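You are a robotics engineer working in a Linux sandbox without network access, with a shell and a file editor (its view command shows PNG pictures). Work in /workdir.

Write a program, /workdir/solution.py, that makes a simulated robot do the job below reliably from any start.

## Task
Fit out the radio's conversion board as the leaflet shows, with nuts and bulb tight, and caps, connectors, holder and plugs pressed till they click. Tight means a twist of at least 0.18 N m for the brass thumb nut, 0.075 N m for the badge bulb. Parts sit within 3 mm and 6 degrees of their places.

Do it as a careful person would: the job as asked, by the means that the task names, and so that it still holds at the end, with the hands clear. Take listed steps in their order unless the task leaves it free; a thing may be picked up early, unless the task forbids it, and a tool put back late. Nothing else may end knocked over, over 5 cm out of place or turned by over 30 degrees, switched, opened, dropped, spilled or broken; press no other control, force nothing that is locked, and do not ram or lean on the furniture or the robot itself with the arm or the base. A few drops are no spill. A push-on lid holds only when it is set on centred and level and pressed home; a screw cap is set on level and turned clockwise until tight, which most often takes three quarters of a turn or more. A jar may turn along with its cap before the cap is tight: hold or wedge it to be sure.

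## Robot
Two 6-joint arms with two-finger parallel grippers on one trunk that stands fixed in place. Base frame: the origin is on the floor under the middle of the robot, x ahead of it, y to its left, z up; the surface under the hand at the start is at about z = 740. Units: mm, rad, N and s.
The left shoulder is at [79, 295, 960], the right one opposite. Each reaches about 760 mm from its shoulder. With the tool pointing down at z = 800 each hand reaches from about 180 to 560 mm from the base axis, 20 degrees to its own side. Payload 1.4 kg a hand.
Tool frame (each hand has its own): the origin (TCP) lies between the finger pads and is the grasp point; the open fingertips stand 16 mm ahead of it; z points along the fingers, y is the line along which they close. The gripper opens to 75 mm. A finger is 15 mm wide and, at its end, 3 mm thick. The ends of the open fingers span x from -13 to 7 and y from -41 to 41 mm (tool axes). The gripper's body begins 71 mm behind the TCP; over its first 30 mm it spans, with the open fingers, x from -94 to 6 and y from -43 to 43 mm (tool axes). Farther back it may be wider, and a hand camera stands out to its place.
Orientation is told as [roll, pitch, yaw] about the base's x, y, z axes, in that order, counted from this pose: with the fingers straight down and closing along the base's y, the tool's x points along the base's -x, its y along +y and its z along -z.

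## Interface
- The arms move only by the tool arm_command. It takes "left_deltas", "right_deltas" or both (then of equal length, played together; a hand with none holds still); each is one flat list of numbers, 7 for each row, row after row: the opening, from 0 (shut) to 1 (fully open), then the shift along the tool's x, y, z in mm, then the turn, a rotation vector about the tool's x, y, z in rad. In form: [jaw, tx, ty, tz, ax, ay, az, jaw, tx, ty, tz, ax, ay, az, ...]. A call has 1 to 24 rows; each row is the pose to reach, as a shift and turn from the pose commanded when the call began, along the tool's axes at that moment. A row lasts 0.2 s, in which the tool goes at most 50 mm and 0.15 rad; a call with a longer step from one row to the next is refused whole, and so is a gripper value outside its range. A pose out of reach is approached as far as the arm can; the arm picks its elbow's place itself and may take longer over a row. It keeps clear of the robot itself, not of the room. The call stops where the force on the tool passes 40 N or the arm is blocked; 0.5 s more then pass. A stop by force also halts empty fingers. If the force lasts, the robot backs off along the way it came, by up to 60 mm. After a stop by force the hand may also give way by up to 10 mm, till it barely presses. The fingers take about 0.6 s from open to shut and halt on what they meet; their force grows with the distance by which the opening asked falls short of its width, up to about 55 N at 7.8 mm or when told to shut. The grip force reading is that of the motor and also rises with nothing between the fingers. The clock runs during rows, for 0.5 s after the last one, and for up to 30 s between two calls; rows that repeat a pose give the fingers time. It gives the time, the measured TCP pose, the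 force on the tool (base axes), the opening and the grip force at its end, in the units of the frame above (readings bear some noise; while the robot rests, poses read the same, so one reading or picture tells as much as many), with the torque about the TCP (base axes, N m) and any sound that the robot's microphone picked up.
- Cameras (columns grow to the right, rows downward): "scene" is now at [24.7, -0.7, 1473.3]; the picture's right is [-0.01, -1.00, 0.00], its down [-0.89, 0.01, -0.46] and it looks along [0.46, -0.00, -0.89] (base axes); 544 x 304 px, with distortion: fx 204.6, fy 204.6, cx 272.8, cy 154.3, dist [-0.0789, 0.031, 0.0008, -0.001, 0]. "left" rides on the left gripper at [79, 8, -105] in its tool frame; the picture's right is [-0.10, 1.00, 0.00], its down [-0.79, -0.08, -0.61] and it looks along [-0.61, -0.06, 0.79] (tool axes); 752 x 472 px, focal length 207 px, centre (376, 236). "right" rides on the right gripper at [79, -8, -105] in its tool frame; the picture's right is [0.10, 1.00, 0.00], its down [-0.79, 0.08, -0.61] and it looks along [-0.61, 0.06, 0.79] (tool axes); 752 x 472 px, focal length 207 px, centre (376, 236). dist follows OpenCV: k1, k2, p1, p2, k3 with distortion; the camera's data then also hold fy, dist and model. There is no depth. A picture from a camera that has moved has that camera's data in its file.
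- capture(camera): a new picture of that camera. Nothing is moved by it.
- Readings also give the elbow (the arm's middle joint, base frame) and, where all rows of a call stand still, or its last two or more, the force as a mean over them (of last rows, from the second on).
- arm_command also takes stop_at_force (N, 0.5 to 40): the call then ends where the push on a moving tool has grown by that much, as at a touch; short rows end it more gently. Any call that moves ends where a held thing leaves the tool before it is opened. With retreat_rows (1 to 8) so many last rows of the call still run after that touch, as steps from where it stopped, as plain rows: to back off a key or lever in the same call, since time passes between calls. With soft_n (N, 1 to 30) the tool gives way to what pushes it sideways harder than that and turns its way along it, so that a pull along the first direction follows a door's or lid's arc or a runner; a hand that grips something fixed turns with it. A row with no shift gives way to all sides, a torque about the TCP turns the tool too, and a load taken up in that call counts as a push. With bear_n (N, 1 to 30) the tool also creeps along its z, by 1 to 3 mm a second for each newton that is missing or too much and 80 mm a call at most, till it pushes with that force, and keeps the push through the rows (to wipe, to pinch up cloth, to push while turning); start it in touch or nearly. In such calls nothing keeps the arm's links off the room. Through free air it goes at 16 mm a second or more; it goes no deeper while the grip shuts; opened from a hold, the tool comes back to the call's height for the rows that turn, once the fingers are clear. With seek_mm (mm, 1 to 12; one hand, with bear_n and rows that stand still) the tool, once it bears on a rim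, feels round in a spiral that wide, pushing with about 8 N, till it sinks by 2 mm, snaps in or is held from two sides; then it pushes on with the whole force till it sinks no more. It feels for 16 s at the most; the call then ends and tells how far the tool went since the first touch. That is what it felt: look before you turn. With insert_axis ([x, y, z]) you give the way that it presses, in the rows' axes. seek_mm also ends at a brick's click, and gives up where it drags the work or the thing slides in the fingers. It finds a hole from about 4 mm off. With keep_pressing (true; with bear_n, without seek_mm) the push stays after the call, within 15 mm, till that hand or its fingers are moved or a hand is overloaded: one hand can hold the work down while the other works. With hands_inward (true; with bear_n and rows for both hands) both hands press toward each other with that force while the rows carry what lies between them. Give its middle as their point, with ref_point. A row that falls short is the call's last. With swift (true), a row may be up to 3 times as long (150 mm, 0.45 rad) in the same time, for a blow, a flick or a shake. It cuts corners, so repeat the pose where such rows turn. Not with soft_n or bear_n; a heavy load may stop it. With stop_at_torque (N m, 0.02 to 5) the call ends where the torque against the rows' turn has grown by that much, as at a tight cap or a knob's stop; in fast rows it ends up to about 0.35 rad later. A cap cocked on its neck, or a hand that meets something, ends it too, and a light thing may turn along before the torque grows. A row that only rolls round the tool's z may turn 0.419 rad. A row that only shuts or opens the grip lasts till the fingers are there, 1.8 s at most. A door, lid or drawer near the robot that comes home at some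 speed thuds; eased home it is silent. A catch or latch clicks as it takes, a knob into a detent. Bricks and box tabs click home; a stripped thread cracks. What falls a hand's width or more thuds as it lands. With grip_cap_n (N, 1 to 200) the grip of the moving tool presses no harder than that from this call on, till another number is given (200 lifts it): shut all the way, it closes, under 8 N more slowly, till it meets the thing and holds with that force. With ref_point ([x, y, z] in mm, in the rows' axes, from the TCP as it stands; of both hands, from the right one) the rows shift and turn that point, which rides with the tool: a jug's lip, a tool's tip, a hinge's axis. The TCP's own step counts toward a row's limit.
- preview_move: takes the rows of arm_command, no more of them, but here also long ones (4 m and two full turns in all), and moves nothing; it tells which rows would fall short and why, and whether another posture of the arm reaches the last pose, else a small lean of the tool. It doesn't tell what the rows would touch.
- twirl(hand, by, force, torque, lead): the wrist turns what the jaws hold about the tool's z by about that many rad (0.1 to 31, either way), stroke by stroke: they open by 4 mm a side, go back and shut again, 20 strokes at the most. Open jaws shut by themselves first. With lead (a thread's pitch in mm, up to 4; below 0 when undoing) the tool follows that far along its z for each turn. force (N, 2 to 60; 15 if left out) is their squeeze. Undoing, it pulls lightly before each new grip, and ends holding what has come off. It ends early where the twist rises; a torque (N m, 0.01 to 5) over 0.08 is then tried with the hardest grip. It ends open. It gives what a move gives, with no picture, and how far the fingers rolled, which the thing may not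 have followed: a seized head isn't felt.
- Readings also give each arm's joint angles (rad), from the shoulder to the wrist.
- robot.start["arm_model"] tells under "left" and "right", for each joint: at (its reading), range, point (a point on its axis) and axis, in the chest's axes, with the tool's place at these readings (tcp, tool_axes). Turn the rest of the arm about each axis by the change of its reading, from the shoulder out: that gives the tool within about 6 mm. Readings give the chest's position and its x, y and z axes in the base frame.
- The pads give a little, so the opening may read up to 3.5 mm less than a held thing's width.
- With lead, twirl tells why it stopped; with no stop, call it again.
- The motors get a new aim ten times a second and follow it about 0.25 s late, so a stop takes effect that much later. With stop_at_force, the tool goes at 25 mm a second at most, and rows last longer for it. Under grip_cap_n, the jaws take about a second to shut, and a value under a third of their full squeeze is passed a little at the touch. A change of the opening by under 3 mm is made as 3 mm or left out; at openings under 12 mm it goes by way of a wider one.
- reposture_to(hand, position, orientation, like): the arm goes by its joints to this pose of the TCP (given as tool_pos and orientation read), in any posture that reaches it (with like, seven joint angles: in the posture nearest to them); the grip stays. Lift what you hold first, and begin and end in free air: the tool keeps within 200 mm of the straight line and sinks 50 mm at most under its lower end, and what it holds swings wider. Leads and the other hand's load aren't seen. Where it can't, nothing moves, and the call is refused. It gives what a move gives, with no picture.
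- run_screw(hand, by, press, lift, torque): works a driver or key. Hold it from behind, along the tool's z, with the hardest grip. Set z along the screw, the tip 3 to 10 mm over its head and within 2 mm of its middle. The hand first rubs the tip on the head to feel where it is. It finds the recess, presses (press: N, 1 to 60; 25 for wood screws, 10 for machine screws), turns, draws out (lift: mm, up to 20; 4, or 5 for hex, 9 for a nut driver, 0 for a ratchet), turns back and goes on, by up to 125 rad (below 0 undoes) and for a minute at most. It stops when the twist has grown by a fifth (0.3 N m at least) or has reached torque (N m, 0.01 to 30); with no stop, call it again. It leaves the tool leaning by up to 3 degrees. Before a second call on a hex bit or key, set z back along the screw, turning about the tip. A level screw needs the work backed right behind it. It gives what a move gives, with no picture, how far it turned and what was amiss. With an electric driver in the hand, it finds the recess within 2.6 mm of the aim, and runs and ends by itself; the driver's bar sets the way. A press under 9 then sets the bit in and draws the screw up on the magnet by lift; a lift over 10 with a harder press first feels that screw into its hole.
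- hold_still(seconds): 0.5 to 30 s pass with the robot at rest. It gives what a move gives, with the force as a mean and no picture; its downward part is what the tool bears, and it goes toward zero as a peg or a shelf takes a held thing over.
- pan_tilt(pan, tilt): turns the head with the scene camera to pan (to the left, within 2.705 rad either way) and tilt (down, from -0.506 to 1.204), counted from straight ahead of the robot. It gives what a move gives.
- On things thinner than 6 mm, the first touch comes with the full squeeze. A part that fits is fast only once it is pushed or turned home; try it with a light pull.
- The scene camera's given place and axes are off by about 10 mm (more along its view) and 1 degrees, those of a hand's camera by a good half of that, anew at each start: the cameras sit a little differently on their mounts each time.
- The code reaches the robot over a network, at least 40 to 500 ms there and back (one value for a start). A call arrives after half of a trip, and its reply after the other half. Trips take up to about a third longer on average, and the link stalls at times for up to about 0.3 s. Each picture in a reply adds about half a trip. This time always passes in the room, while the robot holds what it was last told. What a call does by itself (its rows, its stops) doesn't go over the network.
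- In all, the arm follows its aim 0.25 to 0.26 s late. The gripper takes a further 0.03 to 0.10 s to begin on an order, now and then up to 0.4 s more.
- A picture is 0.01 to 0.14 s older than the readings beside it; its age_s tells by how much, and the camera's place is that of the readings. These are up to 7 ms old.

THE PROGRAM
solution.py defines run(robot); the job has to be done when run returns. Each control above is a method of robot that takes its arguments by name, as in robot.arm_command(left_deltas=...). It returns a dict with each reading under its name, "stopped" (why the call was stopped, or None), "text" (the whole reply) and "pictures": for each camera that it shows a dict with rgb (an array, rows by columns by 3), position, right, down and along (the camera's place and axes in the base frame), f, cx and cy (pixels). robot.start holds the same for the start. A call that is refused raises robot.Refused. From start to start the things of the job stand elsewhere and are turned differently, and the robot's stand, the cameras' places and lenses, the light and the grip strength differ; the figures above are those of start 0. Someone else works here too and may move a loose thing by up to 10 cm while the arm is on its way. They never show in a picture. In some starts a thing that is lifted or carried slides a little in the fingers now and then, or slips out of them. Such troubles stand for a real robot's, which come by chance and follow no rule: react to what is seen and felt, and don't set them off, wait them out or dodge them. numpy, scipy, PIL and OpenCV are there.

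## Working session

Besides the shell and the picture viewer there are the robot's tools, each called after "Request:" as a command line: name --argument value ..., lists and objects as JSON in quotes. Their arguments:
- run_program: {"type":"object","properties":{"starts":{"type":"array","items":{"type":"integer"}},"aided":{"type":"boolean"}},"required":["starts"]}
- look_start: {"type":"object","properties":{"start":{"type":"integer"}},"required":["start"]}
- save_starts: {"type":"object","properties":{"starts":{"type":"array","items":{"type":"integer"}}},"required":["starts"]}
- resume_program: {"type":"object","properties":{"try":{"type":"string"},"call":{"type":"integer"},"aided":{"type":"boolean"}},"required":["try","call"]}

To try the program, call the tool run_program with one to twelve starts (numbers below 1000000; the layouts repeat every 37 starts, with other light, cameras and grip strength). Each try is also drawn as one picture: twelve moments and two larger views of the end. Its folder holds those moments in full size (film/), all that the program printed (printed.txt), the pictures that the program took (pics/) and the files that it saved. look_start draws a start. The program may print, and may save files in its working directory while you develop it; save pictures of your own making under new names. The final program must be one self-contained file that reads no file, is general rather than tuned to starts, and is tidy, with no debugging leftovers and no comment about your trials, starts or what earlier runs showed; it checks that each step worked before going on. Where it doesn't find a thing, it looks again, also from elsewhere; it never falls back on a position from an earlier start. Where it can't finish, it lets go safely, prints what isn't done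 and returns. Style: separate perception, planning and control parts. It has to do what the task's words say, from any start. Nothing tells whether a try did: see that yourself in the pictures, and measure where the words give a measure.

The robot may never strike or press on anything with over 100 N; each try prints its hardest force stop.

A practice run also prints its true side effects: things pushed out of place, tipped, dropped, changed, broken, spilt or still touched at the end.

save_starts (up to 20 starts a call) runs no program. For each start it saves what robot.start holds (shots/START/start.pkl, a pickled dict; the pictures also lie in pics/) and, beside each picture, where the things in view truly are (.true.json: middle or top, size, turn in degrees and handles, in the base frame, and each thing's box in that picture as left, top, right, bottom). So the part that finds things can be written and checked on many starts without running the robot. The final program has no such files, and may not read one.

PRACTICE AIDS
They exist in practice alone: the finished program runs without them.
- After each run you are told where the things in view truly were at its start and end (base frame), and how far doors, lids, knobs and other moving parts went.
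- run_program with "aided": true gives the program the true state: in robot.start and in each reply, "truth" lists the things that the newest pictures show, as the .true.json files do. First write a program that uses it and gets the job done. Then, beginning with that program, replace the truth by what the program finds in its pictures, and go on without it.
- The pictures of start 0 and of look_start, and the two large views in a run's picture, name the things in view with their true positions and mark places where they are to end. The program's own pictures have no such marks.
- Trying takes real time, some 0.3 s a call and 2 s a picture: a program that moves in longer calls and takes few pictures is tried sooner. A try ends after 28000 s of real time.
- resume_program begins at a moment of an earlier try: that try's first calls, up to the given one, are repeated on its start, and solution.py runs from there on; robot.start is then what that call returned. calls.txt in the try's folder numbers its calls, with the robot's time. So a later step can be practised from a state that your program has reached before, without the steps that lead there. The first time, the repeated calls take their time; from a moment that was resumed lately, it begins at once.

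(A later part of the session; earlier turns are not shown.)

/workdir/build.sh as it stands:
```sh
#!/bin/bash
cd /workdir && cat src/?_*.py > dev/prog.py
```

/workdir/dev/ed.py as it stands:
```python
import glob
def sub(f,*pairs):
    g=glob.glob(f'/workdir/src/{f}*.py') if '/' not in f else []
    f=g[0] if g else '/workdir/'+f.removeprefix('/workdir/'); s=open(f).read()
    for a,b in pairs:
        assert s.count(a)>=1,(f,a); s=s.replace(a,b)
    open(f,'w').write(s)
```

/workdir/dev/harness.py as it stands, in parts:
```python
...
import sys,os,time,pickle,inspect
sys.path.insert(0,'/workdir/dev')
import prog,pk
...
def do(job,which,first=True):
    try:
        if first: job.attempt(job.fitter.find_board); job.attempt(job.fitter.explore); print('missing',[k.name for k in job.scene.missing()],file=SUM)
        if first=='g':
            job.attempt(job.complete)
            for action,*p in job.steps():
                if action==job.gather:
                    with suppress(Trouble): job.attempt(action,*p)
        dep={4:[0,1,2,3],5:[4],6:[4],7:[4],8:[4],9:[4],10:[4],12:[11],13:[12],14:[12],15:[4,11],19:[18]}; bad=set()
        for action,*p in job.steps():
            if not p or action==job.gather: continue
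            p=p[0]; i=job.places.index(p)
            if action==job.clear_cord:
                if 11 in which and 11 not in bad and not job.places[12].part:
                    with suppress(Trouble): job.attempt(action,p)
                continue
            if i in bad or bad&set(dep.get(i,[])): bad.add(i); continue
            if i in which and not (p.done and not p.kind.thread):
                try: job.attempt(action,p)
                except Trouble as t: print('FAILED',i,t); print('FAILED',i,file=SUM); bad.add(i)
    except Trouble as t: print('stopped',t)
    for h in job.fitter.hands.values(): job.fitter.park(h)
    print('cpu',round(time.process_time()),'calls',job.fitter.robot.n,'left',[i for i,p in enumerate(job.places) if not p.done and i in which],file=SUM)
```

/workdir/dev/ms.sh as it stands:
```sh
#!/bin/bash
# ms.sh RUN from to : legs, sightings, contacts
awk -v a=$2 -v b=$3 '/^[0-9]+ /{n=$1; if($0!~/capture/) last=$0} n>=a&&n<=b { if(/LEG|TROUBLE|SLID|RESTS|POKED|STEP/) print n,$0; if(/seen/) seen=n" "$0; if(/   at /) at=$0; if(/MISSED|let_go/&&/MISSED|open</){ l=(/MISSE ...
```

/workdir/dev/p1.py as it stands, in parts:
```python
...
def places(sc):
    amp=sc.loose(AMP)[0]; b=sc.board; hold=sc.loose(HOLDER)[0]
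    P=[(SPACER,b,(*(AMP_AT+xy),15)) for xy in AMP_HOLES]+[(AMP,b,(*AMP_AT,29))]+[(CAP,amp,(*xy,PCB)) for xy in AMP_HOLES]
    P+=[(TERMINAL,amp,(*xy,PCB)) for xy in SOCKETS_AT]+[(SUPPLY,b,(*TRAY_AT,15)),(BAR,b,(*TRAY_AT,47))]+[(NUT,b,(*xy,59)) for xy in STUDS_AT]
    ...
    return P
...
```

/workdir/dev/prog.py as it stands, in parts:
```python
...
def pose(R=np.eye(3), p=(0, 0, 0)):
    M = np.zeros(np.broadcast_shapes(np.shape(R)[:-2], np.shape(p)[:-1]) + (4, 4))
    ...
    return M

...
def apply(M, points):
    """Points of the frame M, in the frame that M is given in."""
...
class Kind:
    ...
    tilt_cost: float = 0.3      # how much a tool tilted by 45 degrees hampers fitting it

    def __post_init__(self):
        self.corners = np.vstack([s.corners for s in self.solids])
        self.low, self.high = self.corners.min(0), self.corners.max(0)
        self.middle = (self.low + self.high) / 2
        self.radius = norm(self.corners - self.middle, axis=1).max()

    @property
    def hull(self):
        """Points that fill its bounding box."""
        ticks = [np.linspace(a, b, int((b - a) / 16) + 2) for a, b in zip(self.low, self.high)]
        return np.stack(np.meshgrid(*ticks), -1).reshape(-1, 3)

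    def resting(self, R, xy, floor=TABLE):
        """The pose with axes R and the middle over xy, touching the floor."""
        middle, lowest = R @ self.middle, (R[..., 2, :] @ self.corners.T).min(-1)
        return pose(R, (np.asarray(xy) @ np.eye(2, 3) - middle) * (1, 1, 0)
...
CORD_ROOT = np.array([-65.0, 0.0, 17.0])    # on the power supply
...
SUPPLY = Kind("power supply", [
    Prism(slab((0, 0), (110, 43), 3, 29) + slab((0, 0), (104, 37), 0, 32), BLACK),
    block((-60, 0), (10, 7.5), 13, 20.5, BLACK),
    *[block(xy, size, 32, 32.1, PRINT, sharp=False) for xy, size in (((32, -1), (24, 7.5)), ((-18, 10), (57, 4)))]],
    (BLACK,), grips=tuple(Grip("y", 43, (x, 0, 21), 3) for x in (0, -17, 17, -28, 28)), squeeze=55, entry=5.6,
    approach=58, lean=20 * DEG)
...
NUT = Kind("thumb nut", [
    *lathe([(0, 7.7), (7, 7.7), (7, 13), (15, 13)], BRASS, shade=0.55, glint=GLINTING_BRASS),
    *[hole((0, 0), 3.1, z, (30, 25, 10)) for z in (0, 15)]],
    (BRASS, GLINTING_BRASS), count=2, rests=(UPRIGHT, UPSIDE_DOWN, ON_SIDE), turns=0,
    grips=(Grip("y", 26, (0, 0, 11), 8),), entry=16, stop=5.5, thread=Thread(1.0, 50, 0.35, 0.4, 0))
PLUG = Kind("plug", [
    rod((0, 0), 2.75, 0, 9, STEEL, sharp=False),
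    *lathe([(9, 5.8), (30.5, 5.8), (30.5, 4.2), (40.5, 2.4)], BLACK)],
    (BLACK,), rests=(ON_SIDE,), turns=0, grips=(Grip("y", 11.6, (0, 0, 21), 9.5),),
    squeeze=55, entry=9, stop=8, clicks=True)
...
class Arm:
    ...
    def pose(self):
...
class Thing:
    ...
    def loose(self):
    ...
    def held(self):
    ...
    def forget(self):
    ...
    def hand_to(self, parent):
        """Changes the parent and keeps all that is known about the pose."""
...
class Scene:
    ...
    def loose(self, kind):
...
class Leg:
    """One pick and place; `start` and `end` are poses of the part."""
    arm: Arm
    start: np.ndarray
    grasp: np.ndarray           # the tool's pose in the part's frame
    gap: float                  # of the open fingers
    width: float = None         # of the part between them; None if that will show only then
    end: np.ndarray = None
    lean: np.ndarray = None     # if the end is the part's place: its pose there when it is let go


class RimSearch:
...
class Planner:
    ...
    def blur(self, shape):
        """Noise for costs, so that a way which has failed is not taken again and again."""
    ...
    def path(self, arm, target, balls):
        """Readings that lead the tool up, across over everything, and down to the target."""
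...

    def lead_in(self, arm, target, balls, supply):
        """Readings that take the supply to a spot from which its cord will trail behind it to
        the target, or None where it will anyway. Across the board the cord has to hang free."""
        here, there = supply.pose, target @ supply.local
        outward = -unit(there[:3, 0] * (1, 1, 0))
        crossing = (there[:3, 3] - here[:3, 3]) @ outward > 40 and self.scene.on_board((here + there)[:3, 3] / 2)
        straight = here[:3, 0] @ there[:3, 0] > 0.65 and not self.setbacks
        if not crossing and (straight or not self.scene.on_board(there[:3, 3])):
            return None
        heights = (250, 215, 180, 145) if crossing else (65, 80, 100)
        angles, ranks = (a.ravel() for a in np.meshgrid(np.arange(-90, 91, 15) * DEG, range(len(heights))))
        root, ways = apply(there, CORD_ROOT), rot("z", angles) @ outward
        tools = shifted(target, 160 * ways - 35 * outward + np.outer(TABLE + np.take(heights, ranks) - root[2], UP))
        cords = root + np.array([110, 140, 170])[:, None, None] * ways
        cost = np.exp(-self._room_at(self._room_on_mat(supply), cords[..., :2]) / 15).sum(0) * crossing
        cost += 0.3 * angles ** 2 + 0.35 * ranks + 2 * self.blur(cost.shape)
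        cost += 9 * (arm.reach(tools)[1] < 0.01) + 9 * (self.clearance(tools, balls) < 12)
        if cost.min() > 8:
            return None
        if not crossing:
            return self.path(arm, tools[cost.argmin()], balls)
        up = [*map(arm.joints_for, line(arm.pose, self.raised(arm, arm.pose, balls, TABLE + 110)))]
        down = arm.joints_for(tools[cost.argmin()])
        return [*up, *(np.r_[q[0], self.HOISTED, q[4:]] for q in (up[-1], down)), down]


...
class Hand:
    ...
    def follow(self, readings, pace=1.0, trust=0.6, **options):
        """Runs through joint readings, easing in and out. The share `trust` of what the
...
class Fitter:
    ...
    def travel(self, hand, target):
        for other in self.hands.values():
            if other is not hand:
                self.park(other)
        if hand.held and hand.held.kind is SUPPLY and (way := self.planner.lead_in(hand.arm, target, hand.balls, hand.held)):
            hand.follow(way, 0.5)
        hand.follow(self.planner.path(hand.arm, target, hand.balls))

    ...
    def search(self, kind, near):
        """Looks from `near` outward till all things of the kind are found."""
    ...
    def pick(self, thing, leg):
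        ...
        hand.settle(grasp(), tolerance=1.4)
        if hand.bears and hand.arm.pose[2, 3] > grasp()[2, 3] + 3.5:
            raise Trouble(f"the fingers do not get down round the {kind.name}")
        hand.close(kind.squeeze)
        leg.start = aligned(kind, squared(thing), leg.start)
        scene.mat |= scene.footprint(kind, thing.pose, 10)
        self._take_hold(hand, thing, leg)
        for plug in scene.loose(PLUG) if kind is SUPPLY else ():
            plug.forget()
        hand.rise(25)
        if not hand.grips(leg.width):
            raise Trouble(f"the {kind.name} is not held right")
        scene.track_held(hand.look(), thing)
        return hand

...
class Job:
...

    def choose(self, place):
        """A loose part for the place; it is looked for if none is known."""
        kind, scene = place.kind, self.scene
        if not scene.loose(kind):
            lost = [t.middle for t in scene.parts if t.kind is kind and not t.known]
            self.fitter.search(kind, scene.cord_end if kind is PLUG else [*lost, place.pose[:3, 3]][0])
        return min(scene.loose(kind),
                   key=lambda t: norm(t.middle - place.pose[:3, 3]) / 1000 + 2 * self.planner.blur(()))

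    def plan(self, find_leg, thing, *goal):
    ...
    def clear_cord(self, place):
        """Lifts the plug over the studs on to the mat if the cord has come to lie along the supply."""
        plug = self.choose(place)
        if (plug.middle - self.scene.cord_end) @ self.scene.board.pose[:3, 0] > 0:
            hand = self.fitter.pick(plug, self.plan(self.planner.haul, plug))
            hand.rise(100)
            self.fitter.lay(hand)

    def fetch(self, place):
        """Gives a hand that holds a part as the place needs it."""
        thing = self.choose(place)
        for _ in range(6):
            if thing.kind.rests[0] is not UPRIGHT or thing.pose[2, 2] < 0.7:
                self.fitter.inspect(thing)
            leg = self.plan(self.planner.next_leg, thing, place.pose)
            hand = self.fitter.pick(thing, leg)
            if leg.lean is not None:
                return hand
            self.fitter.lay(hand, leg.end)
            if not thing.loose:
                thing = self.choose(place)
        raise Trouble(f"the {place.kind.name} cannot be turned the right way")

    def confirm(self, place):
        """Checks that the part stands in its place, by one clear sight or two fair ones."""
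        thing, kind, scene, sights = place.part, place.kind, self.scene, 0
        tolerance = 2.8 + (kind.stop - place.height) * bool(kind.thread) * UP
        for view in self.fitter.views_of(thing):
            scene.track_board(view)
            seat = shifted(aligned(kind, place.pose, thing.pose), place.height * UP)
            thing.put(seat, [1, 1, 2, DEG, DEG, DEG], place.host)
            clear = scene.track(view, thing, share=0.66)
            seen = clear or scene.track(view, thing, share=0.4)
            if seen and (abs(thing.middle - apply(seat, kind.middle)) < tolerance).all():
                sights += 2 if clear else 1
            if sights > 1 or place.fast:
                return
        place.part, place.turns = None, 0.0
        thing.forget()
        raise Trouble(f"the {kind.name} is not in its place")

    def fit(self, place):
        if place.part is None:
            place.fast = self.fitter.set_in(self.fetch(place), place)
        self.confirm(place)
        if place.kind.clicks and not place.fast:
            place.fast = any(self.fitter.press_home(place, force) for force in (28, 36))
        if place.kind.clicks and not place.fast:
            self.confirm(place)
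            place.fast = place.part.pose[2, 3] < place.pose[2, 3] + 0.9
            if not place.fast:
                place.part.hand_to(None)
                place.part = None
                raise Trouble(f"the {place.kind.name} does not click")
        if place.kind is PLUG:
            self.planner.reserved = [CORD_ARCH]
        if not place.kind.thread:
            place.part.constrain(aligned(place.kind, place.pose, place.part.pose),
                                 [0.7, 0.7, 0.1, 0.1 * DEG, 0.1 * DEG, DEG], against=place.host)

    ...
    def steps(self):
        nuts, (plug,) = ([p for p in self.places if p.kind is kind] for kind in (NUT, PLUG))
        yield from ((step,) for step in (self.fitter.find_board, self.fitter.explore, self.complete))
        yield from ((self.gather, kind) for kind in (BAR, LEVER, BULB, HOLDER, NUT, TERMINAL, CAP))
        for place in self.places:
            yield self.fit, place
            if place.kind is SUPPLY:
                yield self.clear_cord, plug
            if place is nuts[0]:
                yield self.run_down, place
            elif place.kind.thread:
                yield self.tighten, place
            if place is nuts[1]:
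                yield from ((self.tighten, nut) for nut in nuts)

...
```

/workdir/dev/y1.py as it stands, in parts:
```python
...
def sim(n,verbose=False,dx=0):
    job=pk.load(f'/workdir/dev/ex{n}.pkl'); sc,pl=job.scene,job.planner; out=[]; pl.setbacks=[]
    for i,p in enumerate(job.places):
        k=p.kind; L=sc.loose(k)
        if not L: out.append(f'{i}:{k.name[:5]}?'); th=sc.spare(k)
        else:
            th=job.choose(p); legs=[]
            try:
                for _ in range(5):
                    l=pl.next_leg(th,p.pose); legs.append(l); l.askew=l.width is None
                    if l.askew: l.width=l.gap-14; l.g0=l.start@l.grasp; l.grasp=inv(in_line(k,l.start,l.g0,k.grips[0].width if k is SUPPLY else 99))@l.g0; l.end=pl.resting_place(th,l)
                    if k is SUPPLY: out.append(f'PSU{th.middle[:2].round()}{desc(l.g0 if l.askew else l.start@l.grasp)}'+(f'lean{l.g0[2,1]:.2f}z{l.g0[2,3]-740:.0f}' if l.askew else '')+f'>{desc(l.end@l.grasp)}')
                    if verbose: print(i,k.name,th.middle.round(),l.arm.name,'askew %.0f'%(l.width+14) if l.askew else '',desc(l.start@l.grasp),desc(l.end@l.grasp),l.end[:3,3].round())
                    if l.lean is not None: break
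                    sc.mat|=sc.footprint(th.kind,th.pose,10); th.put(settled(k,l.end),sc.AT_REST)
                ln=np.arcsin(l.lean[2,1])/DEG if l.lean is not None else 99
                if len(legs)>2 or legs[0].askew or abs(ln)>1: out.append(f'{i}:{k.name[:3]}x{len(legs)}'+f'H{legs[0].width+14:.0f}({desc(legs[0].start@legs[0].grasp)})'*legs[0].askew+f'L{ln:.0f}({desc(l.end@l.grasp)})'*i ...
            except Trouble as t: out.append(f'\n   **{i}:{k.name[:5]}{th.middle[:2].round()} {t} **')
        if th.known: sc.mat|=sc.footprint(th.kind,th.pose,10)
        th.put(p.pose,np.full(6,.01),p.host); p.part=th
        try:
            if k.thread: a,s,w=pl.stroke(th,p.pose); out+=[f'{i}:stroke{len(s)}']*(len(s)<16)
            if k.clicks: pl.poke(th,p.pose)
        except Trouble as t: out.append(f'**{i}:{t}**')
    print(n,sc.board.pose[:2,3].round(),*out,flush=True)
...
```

View /workdir/v/a.png

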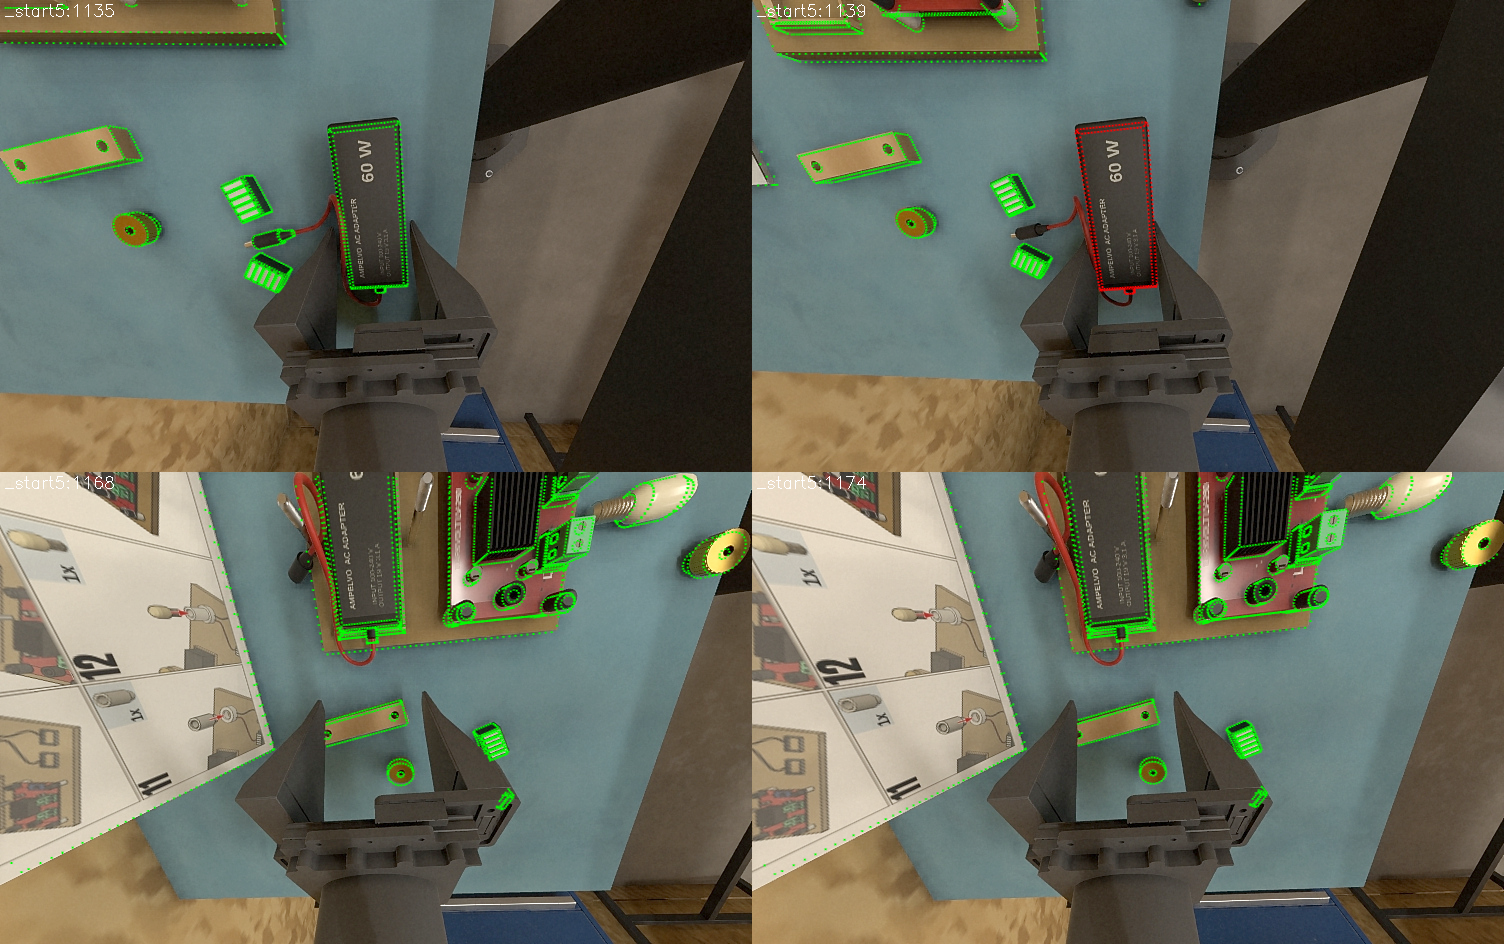

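```bash
cd /workdir && cat > /tmp/e4.py <<'E'
import sys; sys.path.insert(0,'/workdir/dev')
from ed import sub
sub('f_pl',
('''    lean: np.ndarray = None     # if the end is the part's place: its pose there when it is let go
''','''    lean: np.ndarray = None     # if the end is the part's place: its pose there when it is let go
    trailing: bool = False      # whether the part's cord lay stretched out behind it
'''),
('def lead_in(self, arm, target, balls, supply):','def lead_in(self, arm, target, balls, supply, trailing):'),
('straight = here[:3, 0] @ there[:3, 0] > 0.65 and not self.setbacks','straight = trailing and here[:3, 0] @ there[:3, 0] > 0.65 and not self.setbacks'))
sub('h_sk',
('''        if hand.held and hand.held.kind is SUPPLY and (way := self.planner.lead_in(hand.arm, target, hand.balls, hand.held)):
            hand.follow(way, 0.5)
''','''        if hand.held and hand.held.kind is SUPPLY:
            way = self.planner.lead_in(hand.arm, target, hand.balls, hand.held, hand.leg.trailing)
            if way:
                hand.follow(way, 0.5)
                hand.leg.trailing = True
'''),
('''            plug.forget()
''','''            leg.trailing = apply(inv(thing.pose), plug.middle)[0] < CORD_ROOT[0] - 25
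            plug.forget()
'''))
sub('i_job',
('''    @property
    def done(self):''','''    def vacate(self):
        """Takes the part to be loose again."""
        self.part.hand_to(None)
        self.part, self.turns = None, 0.0

    @property
    def done(self):'''),
('''    def choose(self, place):
        """A loose part for the place; it is looked for if none is known."""
        kind, scene = place.kind, self.scene
        if not scene.loose(kind):
            lost = [t.middle for t in scene.parts if t.kind is kind and not t.known]
            self.fitter.search(kind, scene.cord_end if kind is PLUG else [*lost, place.pose[:3, 3]][0])
        return min(scene.loose(kind),
                   key=lambda t: norm(t.middle - place.pose[:3, 3]) / 1000 + 2 * self.planner.blur(()))
''','''    def choose(self, kind):
        """A loose part of the kind; it is looked for if none is known."""
        scene, board = self.scene, self.scene.board.middle
        if not scene.loose(kind):
            lost = [t.middle for t in scene.parts if t.kind is kind and not t.known]
            self.fitter.search(kind, scene.cord_end if kind is PLUG else [*lost, board][0])
        return min(scene.loose(kind), key=lambda t: norm(t.middle - board) / 1000 + 2 * self.planner.blur(()))
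'''),
('''        """Lifts the plug over the studs on to the mat if the cord has come to lie along the supply."""
        plug = self.choose(place)
''','''        """Where the cord has come to lie along the supply, lifts the plug over the studs on to
        the mat. If that fails twice, the supply is set in anew."""
        if place.part and len(self.planner.setbacks) in (2, 5):
            place.vacate()
        if not place.part:
            self.fit(place)
        plug = self.choose(PLUG)
'''),
('thing = self.choose(place)','thing = self.choose(place.kind)'),
('''        place.part, place.turns = None, 0.0
        thing.forget()
''','''        place.vacate()
        thing.forget()
'''),
('''                place.part.hand_to(None)
                place.part = None
''','''                place.vacate()
'''),
('''        nuts, (plug,) = ([p for p in self.places if p.kind is kind] for kind in (NUT, PLUG))
''','''        nuts = [place for place in self.places if place.kind is NUT]
'''),
('''                yield self.clear_cord, plug
''','''                yield from ((self.clear_cord, place), (self.fit, place))
'''))
sub('dev/harness.py',("if 11 in which and 11 not in bad and not job.places[12].part:","if 11 in which and 11 not in bad and not job.places[12].part:"))
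sub('dev/y1.py',('job.choose(p)','job.choose(k)'))
E
python3 /tmp/e4.py && ./build.sh; for d in runs/03[23]_*; do awk -v d=${d#runs/} '/^STEP/{s=$0} /RESTS/&&s~/fit 12/{print d,$0}' $d/log.txt; done | sed -E 's/ +/ /g' | awk '$0!~/tilt [01] /' | cut -c1-150; dev/ms.sh 033_start12 570 601 250;  dev/ms.sh 033_start13 528 553 250; dev/ms.sh 033_start5 1713 1857 220 | head -20
```

```text
032_start5 RESTS [-0.32 -0.95 2.67 2.22 0.37 -0.4 ] TRUE-err [0.8 0.7 1.3] tilt 7 (2) dyaw 0
033_start5 RESTS [ 0.31 -0.92 1.87 2.54 -0.99 -0.5 ] TRUE-err [0.3 0.7 2.1] tilt 9 (3) dyaw -0
570 RESTS [-1.36 0.68 -0.68 -2.62 0.69 0.22] TRUE-err [2.7 -0.9 0.6] tilt 0 (3) dyaw -0
570 STEP clear_cord 15 plug
576 STEP fit 12 clamp bar
576 LEG clamp bar [281. 256. 746.] left yaw -91 tilt 0 -> yaw 1 tilt 0 final lean -0.00 width 22
IN 598 seen [-0.6 -0.1 -0.1 -0.1 0.1 0.2] slid [0. -1. 1.2] TRUE-err [0.1 -1.4 0.1] tilt 1 (0) dyaw -0 | at [-0.4 -0.3 -0.5 -0.2 0.1 0.2] F [-5.8 3.1 3.3] M [0.03 0.06 0.02] gap 21.1 34.6
601 RESTS [-0.61 -1.24 2.47 -0.94 0.37 0.05] TRUE-err [0.1 0.6 -2.5] tilt 0 (1) dyaw -0
601 STEP fit 13 thumb nut
528 RESTS [1.28 -0.37 -0.23 -0.49 -0.01 -0.16] TRUE-err [-1.7 -0.4 0.2] tilt 0 (0) dyaw 0
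528 STEP clear_cord 15 plug
531 STEP fit 12 clamp bar
531 LEG clamp bar [371. 305. 746.] left yaw 59 tilt 25 -> yaw -2 tilt 25 final lean -0.00 width 22
IN 550 seen [0. 1.1 -0.6 -0.1 -0.4 0.2] slid [0.3 0.1 0.4] TRUE-err [-0.4 -1.6 0.6] tilt 0 (0) dyaw -0 | at [1.4 0.2 -0.7 -0. -0.4 0. ] F [-5.3 4.3 0.4] M [-0.05 0.04 -0.04] gap 21.0 36.9
553 RESTS [-0.05 -1.07 1.04 -0.52 -0.08 0. ] TRUE-err [-0.4 0.5 -1. ] tilt 0 (1) dyaw -0
553 STEP fit 13 thumb nut
553 LEG thumb nut [436. 246. 748.] left yaw -4 tilt 35 -> yaw -2 tilt 35 final lean -0.00 width 26
1713 RESTS [-0.07 0.27 -0.22 -0.49 -0.03 -0.38] TRUE-err [0.1 -0.3 0.2] tilt 0 (0) dyaw -1
1713 STEP fit 17 lever connector
1713 LEG lever connector [417. 279. 747.] left yaw -29 tilt 25 -> yaw -90 tilt 25 final lean -0.00 width 20
IN 1740 seen [-0.5 0. 1.7 0.2 0.2 -0.4] slid [-0.2 -0. -1.3] TRUE-err [-0.6 -0. 1.3] tilt 10 (0) dyaw 0 | at [0.1 -0. 1.4 0.1 0.1 -0.3] F [-5.4 5.8 3.4] M [-0.1 -0.04 0.05] gap 18.7 56.9
1743 RESTS [0.51 -0.48 1.34 -0.08 2.96 0.8 ] TRUE-err [-2.9 0.5 1.7] tilt 10 (3) dyaw -1
1760 POKED False
1778 TROUBLE move stopped: stopped in row 3 (right hand): the force on the tool passed its limit at 46 N (the readings are from after the stop); the commanded pose is now the measured one
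1781 RESTS [-0.06 1.12 -0.94 0.66 3.86 -0.12] TRUE-err [-2.4 -1. 4. ] tilt 10 (4) dyaw 0
1796 POKED False
1815 POKED False
1816 RESTS [-1.3 -0.15 2.75 0.35 2.24 0.75] TRUE-err [-1. 0.2 0.3] tilt 10 (2) dyaw -1
1816 TROUBLE the lever connector does not click
1818 LEG lever connector [432. -112. 765.] right yaw 1 tilt -5 -> yaw 0 tilt -5 final lean -0.00 width 30
IN 1841 seen [-1. 0.4 2.4 -0.8 0.1 -0. ] slid [-3.4 0.9 -0.2] TRUE-err [-55. -0.5 -2.4] tilt 0 (1) dyaw -1 | at [-1.2 0.2 2.5 -0.5 0.1 0.1] F [0.9 -0.1 0.7] M [0.07 0.05 0. ] gap 29.0 57.1 
1844 RESTS [-0.44 0.57 1.42 -0.54 1.29 -0.79] TRUE-err [-55.7 -0.6 -1.4] tilt 0 (1) dyaw -0
1857 POKED True
1857 STEP fit 18 lamp holder
1857 LEG lamp holder [335. -9. 753.] right yaw 50 tilt 10 askew 75.0 lean -0.00 axis [0. -0.74 0.68]
```

```bash
cd /workdir && ls && ls dev && wc -l src/*.py && cat dev/go.sh && cat dev/harness.py
```

```text
build.sh
dev
pics
rect.py
runs
shots
solution.py
src
src_030
src_032
src_033
src_034a
start0
topdown.py
v
__pycache__
ar.py
b1.pkl
b2.pkl
board0.pkl
c1.py
cal9.pkl
caps.pkl
cr.py
cr2.py
cr3.py
cut.txt
cut__planning.py.txt
dims.py
ed.py
ex0.pkl
ex1.pkl
ex14.pkl
ex15.pkl
ex17.pkl
ex2.pkl
ex3.pkl
ex4.pkl
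ex5.pkl
ex6.pkl
ex7.pkl
ex8.pkl
ex9.pkl
fing.pkl
go.sh
h1.py
h2.py
h3.py
h4.py
harness.py
held.pkl
kin.py
lg.sh
lo.py
m1.py
m_030_start0.pkl
m_030_start1.pkl
m_030_start2.pkl
m_030_start3.pkl
m_030_start4.pkl
m_030_start5.pkl
mp.py
ms.sh
obs0.pkl
p1.py
p2.py
p3.py
p4.py
p5.py
p6.py
p7.py
pk.py
prog.py
q1.py
q2.py
q3.py
q4.py
rs.py
sc0.pkl
sc1.pkl
sc12.pkl
sc14.pkl
sc17.pkl
sc18.pkl
sc3.pkl
sc4.pkl
sc6.pkl
sc9.pkl
sd.py
self.pkl
su.sh
sv.py
sw.py
sx.py
sy.py
sz.py
t1.py
t10.py
t11.py
t12.py
t13.py
t14.py
t15.py
t2.py
t3.py
t4.py
t5.py
t6.py
t7.py
t8.py
t9.py
u1.py
u2.py
u3.py
u4.py
u5.py
vis.py
vw.py
w1.py
w10.py
w11.py
w12.py
w13.py
w14.py
w15.py
w16.py
w17.py
w2.py
w3.py
w4.py
w5.py
w6.py
w7.py
w8.py
w9.py
x1.py
x2.py
x3.py
x4.py
x5.py
y1.py
y2.py
y3.py
y4.py
y5.py
y6.py
y7.py
z1.py
z2.py
z3.py
z4.py
   130 src/a_geometry.py
   346 src/b_models.py
   211 src/c_belief.py
   370 src/d_vision.py
   303 src/e_scene.py
   469 src/f_planning.py
   136 src/g_control.py
   348 src/h_skills.py
   209 src/i_job.py
  2522 total
#!/bin/bash
# go.sh 'steps' [first]
cd /workdir && ./build.sh && printf "import sys; sys.path.insert(0,'/workdir/dev')\nfrom harness import *\ndef run(robot): do(Job(Rob(robot)), $1, ${2:-True})\n" > solution.py; cat solution.py | tail -1
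"""dev wrapper: logging, checkpoints"""
import sys,os,time,pickle,inspect
sys.path.insert(0,'/workdir/dev')
import prog,pk
from prog import *
np.set_printoptions(precision=2,suppress=True,linewidth=200)
LOG=open('log.txt','w',buffering=1)
def log(*a): print(*a,file=LOG)
class Rob:
    IS_ROBOT=1
    def __init__(s,robot,n=0): s.r=robot; s.n=n; s.start=robot.start; s.Refused=robot.Refused; s.last=robot.start; s.recs=[]
    def __getattr__(s,name):
        def f(**kw):
            who=[fr.function for fr in inspect.stack(0)[1:11] if fr.function not in('_send','w','run','f','follow','trace','attempt','_listen','act')]
            try: r=getattr(s.r,name)(**kw)
            except s.Refused as e: s.n+=1; log(s.n,name,'REFUSED',e); raise
            s.n+=1; s.last=r; h='left' if 'left_deltas' in kw or kw.get('hand')=='left' else 'right'
            if name in('arm_command','twirl'):
                extra=[l for l in r['text'].split('\n') if not l.startswith(('left_','right_','chest','head','clock','left joints','right joints'))]
                log(s.n,f"{r['clock']:.0f}s",h[0],'<'.join(who[:3]),len(kw.get(h+'_deltas',[]))//7,np.array(r[h+'_tool_pos']),'F',np.array(r.get(h+'_mean force',r[h+'_force'])),'M',np.array(r[h+'_moment']),'gap',r[h+'_finger_gap'],r[h+'_grip_force'],*extra)
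            else: log(s.n,name,kw,'<'.join(who[1:4]))
            if 'truth' in r: s.truth=r['truth']
            return r
        return f
def wrap(cls,name,after):
    g=getattr(cls,name)
    def w(*a,**k):
        r=g(*a,**k); after(r,*a,**k); return r
    setattr(cls,name,w)
D=np.array([1,1,1,1/DEG,1/DEG,1/DEG])
_ms=Scene.measure
def measure(sc,v,t,*a,**k):
    f,ad=_ms(sc,v,t,*a,**k); fs=[fr.function for fr in inspect.stack(0)[1:4]]
    if not f or 'survey' in fs[:2] or '_settle' in fs or fs[1]=='track_around': return f,ad
    log('      fit',t.kind.name,f.count,f'{f.share:.2f} {f.surprise:.0f}',(f.move*D).round(1))
    def adopt():
        if fs[0]=='track_held' and a and a[0][2]: log('      SLID'); STAT.append('~')
        return ad()
    return f,adopt
Scene.measure=measure
def _look(v,h):
    v.n=h.robot.n; h.robot.view=v
    os.makedirs('st',exist_ok=True)
    pickle.dump(dict(cam=v.camera,arm=h.arm.name,tool=h.arm.pose,gap=h.arm.gap,things=[(t.kind.name,t.pose,isinstance(t.parent,Arm)) for t in h.scene.things],f=v.f,c=v.centre),open(f'st/{v.n}.pkl','wb'))
    cv2.imwrite(f'st/{v.n}.jpg',(np.exp(v.log)-20).clip(0,255).astype('u1')[...,::-1],[cv2.IMWRITE_JPEG_QUALITY,97,cv2.IMWRITE_JPEG_SAMPLING_FACTOR,cv2.IMWRITE_JPEG_SAMPLING_FACTOR_444])
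wrap(Hand,'look',_look)
def desc(T): return f'yaw {np.arctan2(-T[0,1],T[1,1])/DEG:.0f} tilt {tilt_of(T)/DEG:.0f}'
def _leg(l,j,f,t,*a,**k):
    if l.width is None: STAT.append('H'); return log('  LEG',t.kind.name,t.middle.round(),l.arm.name,desc(l.start@l.grasp),'askew',l.gap,'lean %.2f'%(l.start@l.grasp)[2,1],'axis',l.grasp[:3,1].round(2))
    log('  LEG',t.kind.name,t.middle.round(),l.arm.name,desc(l.start@l.grasp),'->',desc(l.end@l.grasp),'final lean %.2f'%l.lean[2,1] if l.lean is not None else l.end[:3,3].round(),'width',l.width)
wrap(Job,'plan',_leg)
wrap(Planner,'lead_in',lambda r,*a: r and (log('   LEAD IN'),STAT.append('^')))
def ck(job,rob): pk.save(job,f'ck{rob.n}.pkl'); log('CHECKPOINT',rob.n)
def resume(robot,path):
    rob=Rob(robot,int(path.split('ck')[-1].split('.')[0])); return pk.load('/workdir/runs/'+path,rob),rob


CUR=[None]
def where(place,th): return untwist(inv(aligned(th.kind,place.pose,th.pose))@th.pose)*D
def _wh(r,h,*a,**k):
    p=CUR[0]
    if p is not None and h.held is not None and h.held.kind is p.kind and norm(h.held.pose[:3,3]-p.pose[:3,3])<45: log('      at',where(p,h.held).round(1))
wrap(Hand,'_send',_wh)
wrap(Fitter,'_sight',lambda r,f,h,p: log('      seen',where(p,h.held).round(1),'slid',(untwist(h.held.local@h.leg.grasp,h.held.local[:3,3])*D)[[0,2,4]].round(1),'sd',np.sqrt(np.linalg.eigvalsh(h.held.doubt(p.host,h.held.pose[:3,3])[:2,:2])).round(1),tru(f.robot,f.scene,h.held)))
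KEY={'spacer':'spacer','amplifier':'amplifier','cap':'cap','terminal block':'terminal','power supply':'supply','clamp bar':'bar','thumb nut':'nut','plug':'plug','lever connector':'lever','lamp holder':'holder','bulb':'bulb'}
def tru(rob,sc,th):
    T=getattr(rob,'__dict__').get('truth')
    if not T: return ''
    T=T if isinstance(T,list) else T.get('things',[])
    for b in T:
        if b['name']=='conversion board': rob.tb=b
    b=rob.__dict__.get('tb'); c=[t for t in T if KEY[th.kind.name] in t['name']]
    if not b or not c: return 'truth -'
    B=pose(rot('z',b['yaw']*DEG),(*b['centre'][:2],740)); mine=inv(sc.board.pose)@th.pose; W=B@mine; m=apply(W,th.kind.middle)
    t=min(c,key=lambda t:norm(t['centre']-m)); dy=(t['yaw']-np.arctan2(W[1,0],W[0,0])/DEG+90)%180-90
    return f"TRUE-err {((t['centre']-m)@B[:3,:3]).round(1)} tilt {t['tilt']} ({np.arccos(min(W[2,2],1))/DEG:.0f})"+(f' dyaw {dy:.0f}' if th.kind.turns else '')
wrap(RimSearch,'missed',lambda r,s,at: (log('   MISSED',at,'next',s.aim),STAT.append('m')))
wrap(Job,'confirm',lambda r,j,p: log('   RESTS',where(p,p.part),tru(j.fitter.robot,j.scene,p.part)))
wrap(Planner,'stroke',lambda r,*a: log('  STROKE',r[0].name,len(r[1]),desc(a[2]@r[1][0])))
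wrap(Fitter,'screw',lambda r,f,p,n: (log('   SCREWED',r,round(p.turns,2)),STAT.append(f'{p.turns:.2f}')))
wrap(Fitter,'press_home',lambda r,f,p,*a: (log('   POKED',r),STAT.append(f'poke{r:d}')))
wrap(Fitter,'lay',lambda *a: STAT.append('l'))
wrap(Fitter,'search',lambda *a: STAT.append('s'))
STAT=[]; SUM=open('sum.txt','w',buffering=1)
_att=Job.attempt
def attempt(job,action,*args):
    rob=job.fitter.robot; p=args[0] if args and isinstance(args[0],Place) else None; CUR[0]=p; name=action.__name__+(f' {job.places.index(p)} {p.kind.name}' if p else ' '+args[0].name if args else ''); n0=rob.n; STAT.clear()
    log('STEP',name)
    def act(*a):
        try: return action(*a)
        except Trouble as t: log('   TROUBLE',t); STAT.append(f'[{rob.n}: {str(t)[:70]}]'); raise
    try: return _att(job,act,*args)
    finally:
        if rob.n>n0: print(name,n0,*STAT,file=SUM); ck(job,rob)
Job.attempt=attempt
def start(): return int(os.getcwd().split('start')[-1])
def do(job,which,first=True):
    try:
        if first: job.attempt(job.fitter.find_board); job.attempt(job.fitter.explore); print('missing',[k.name for k in job.scene.missing()],file=SUM)
        if first=='g':
            job.attempt(job.complete)
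            for action,*p in job.steps():
                if action==job.gather:
                    with suppress(Trouble): job.attempt(action,*p)
        dep={4:[0,1,2,3],5:[4],6:[4],7:[4],8:[4],9:[4],10:[4],12:[11],13:[12],14:[12],15:[4,11],19:[18]}; bad=set()
        for action,*p in job.steps():
            if not p or action==job.gather: continue
            p=p[0]; i=job.places.index(p)
            if action==job.clear_cord:
                if 11 in which and 11 not in bad and not job.places[12].part:
                    with suppress(Trouble): job.attempt(action,p)
                continue
            if i in bad or bad&set(dep.get(i,[])): bad.add(i); continue
            if i in which and not (p.done and not p.kind.thread):
                try: job.attempt(action,p)
                except Trouble as t: print('FAILED',i,t); print('FAILED',i,file=SUM); bad.add(i)
    except Trouble as t: print('stopped',t)
    for h in job.fitter.hands.values(): job.fitter.park(h)
    print('cpu',round(time.process_time()),'calls',job.fitter.robot.n,'left',[i for i,p in enumerate(job.places) if not p.done and i in which],file=SUM)
```

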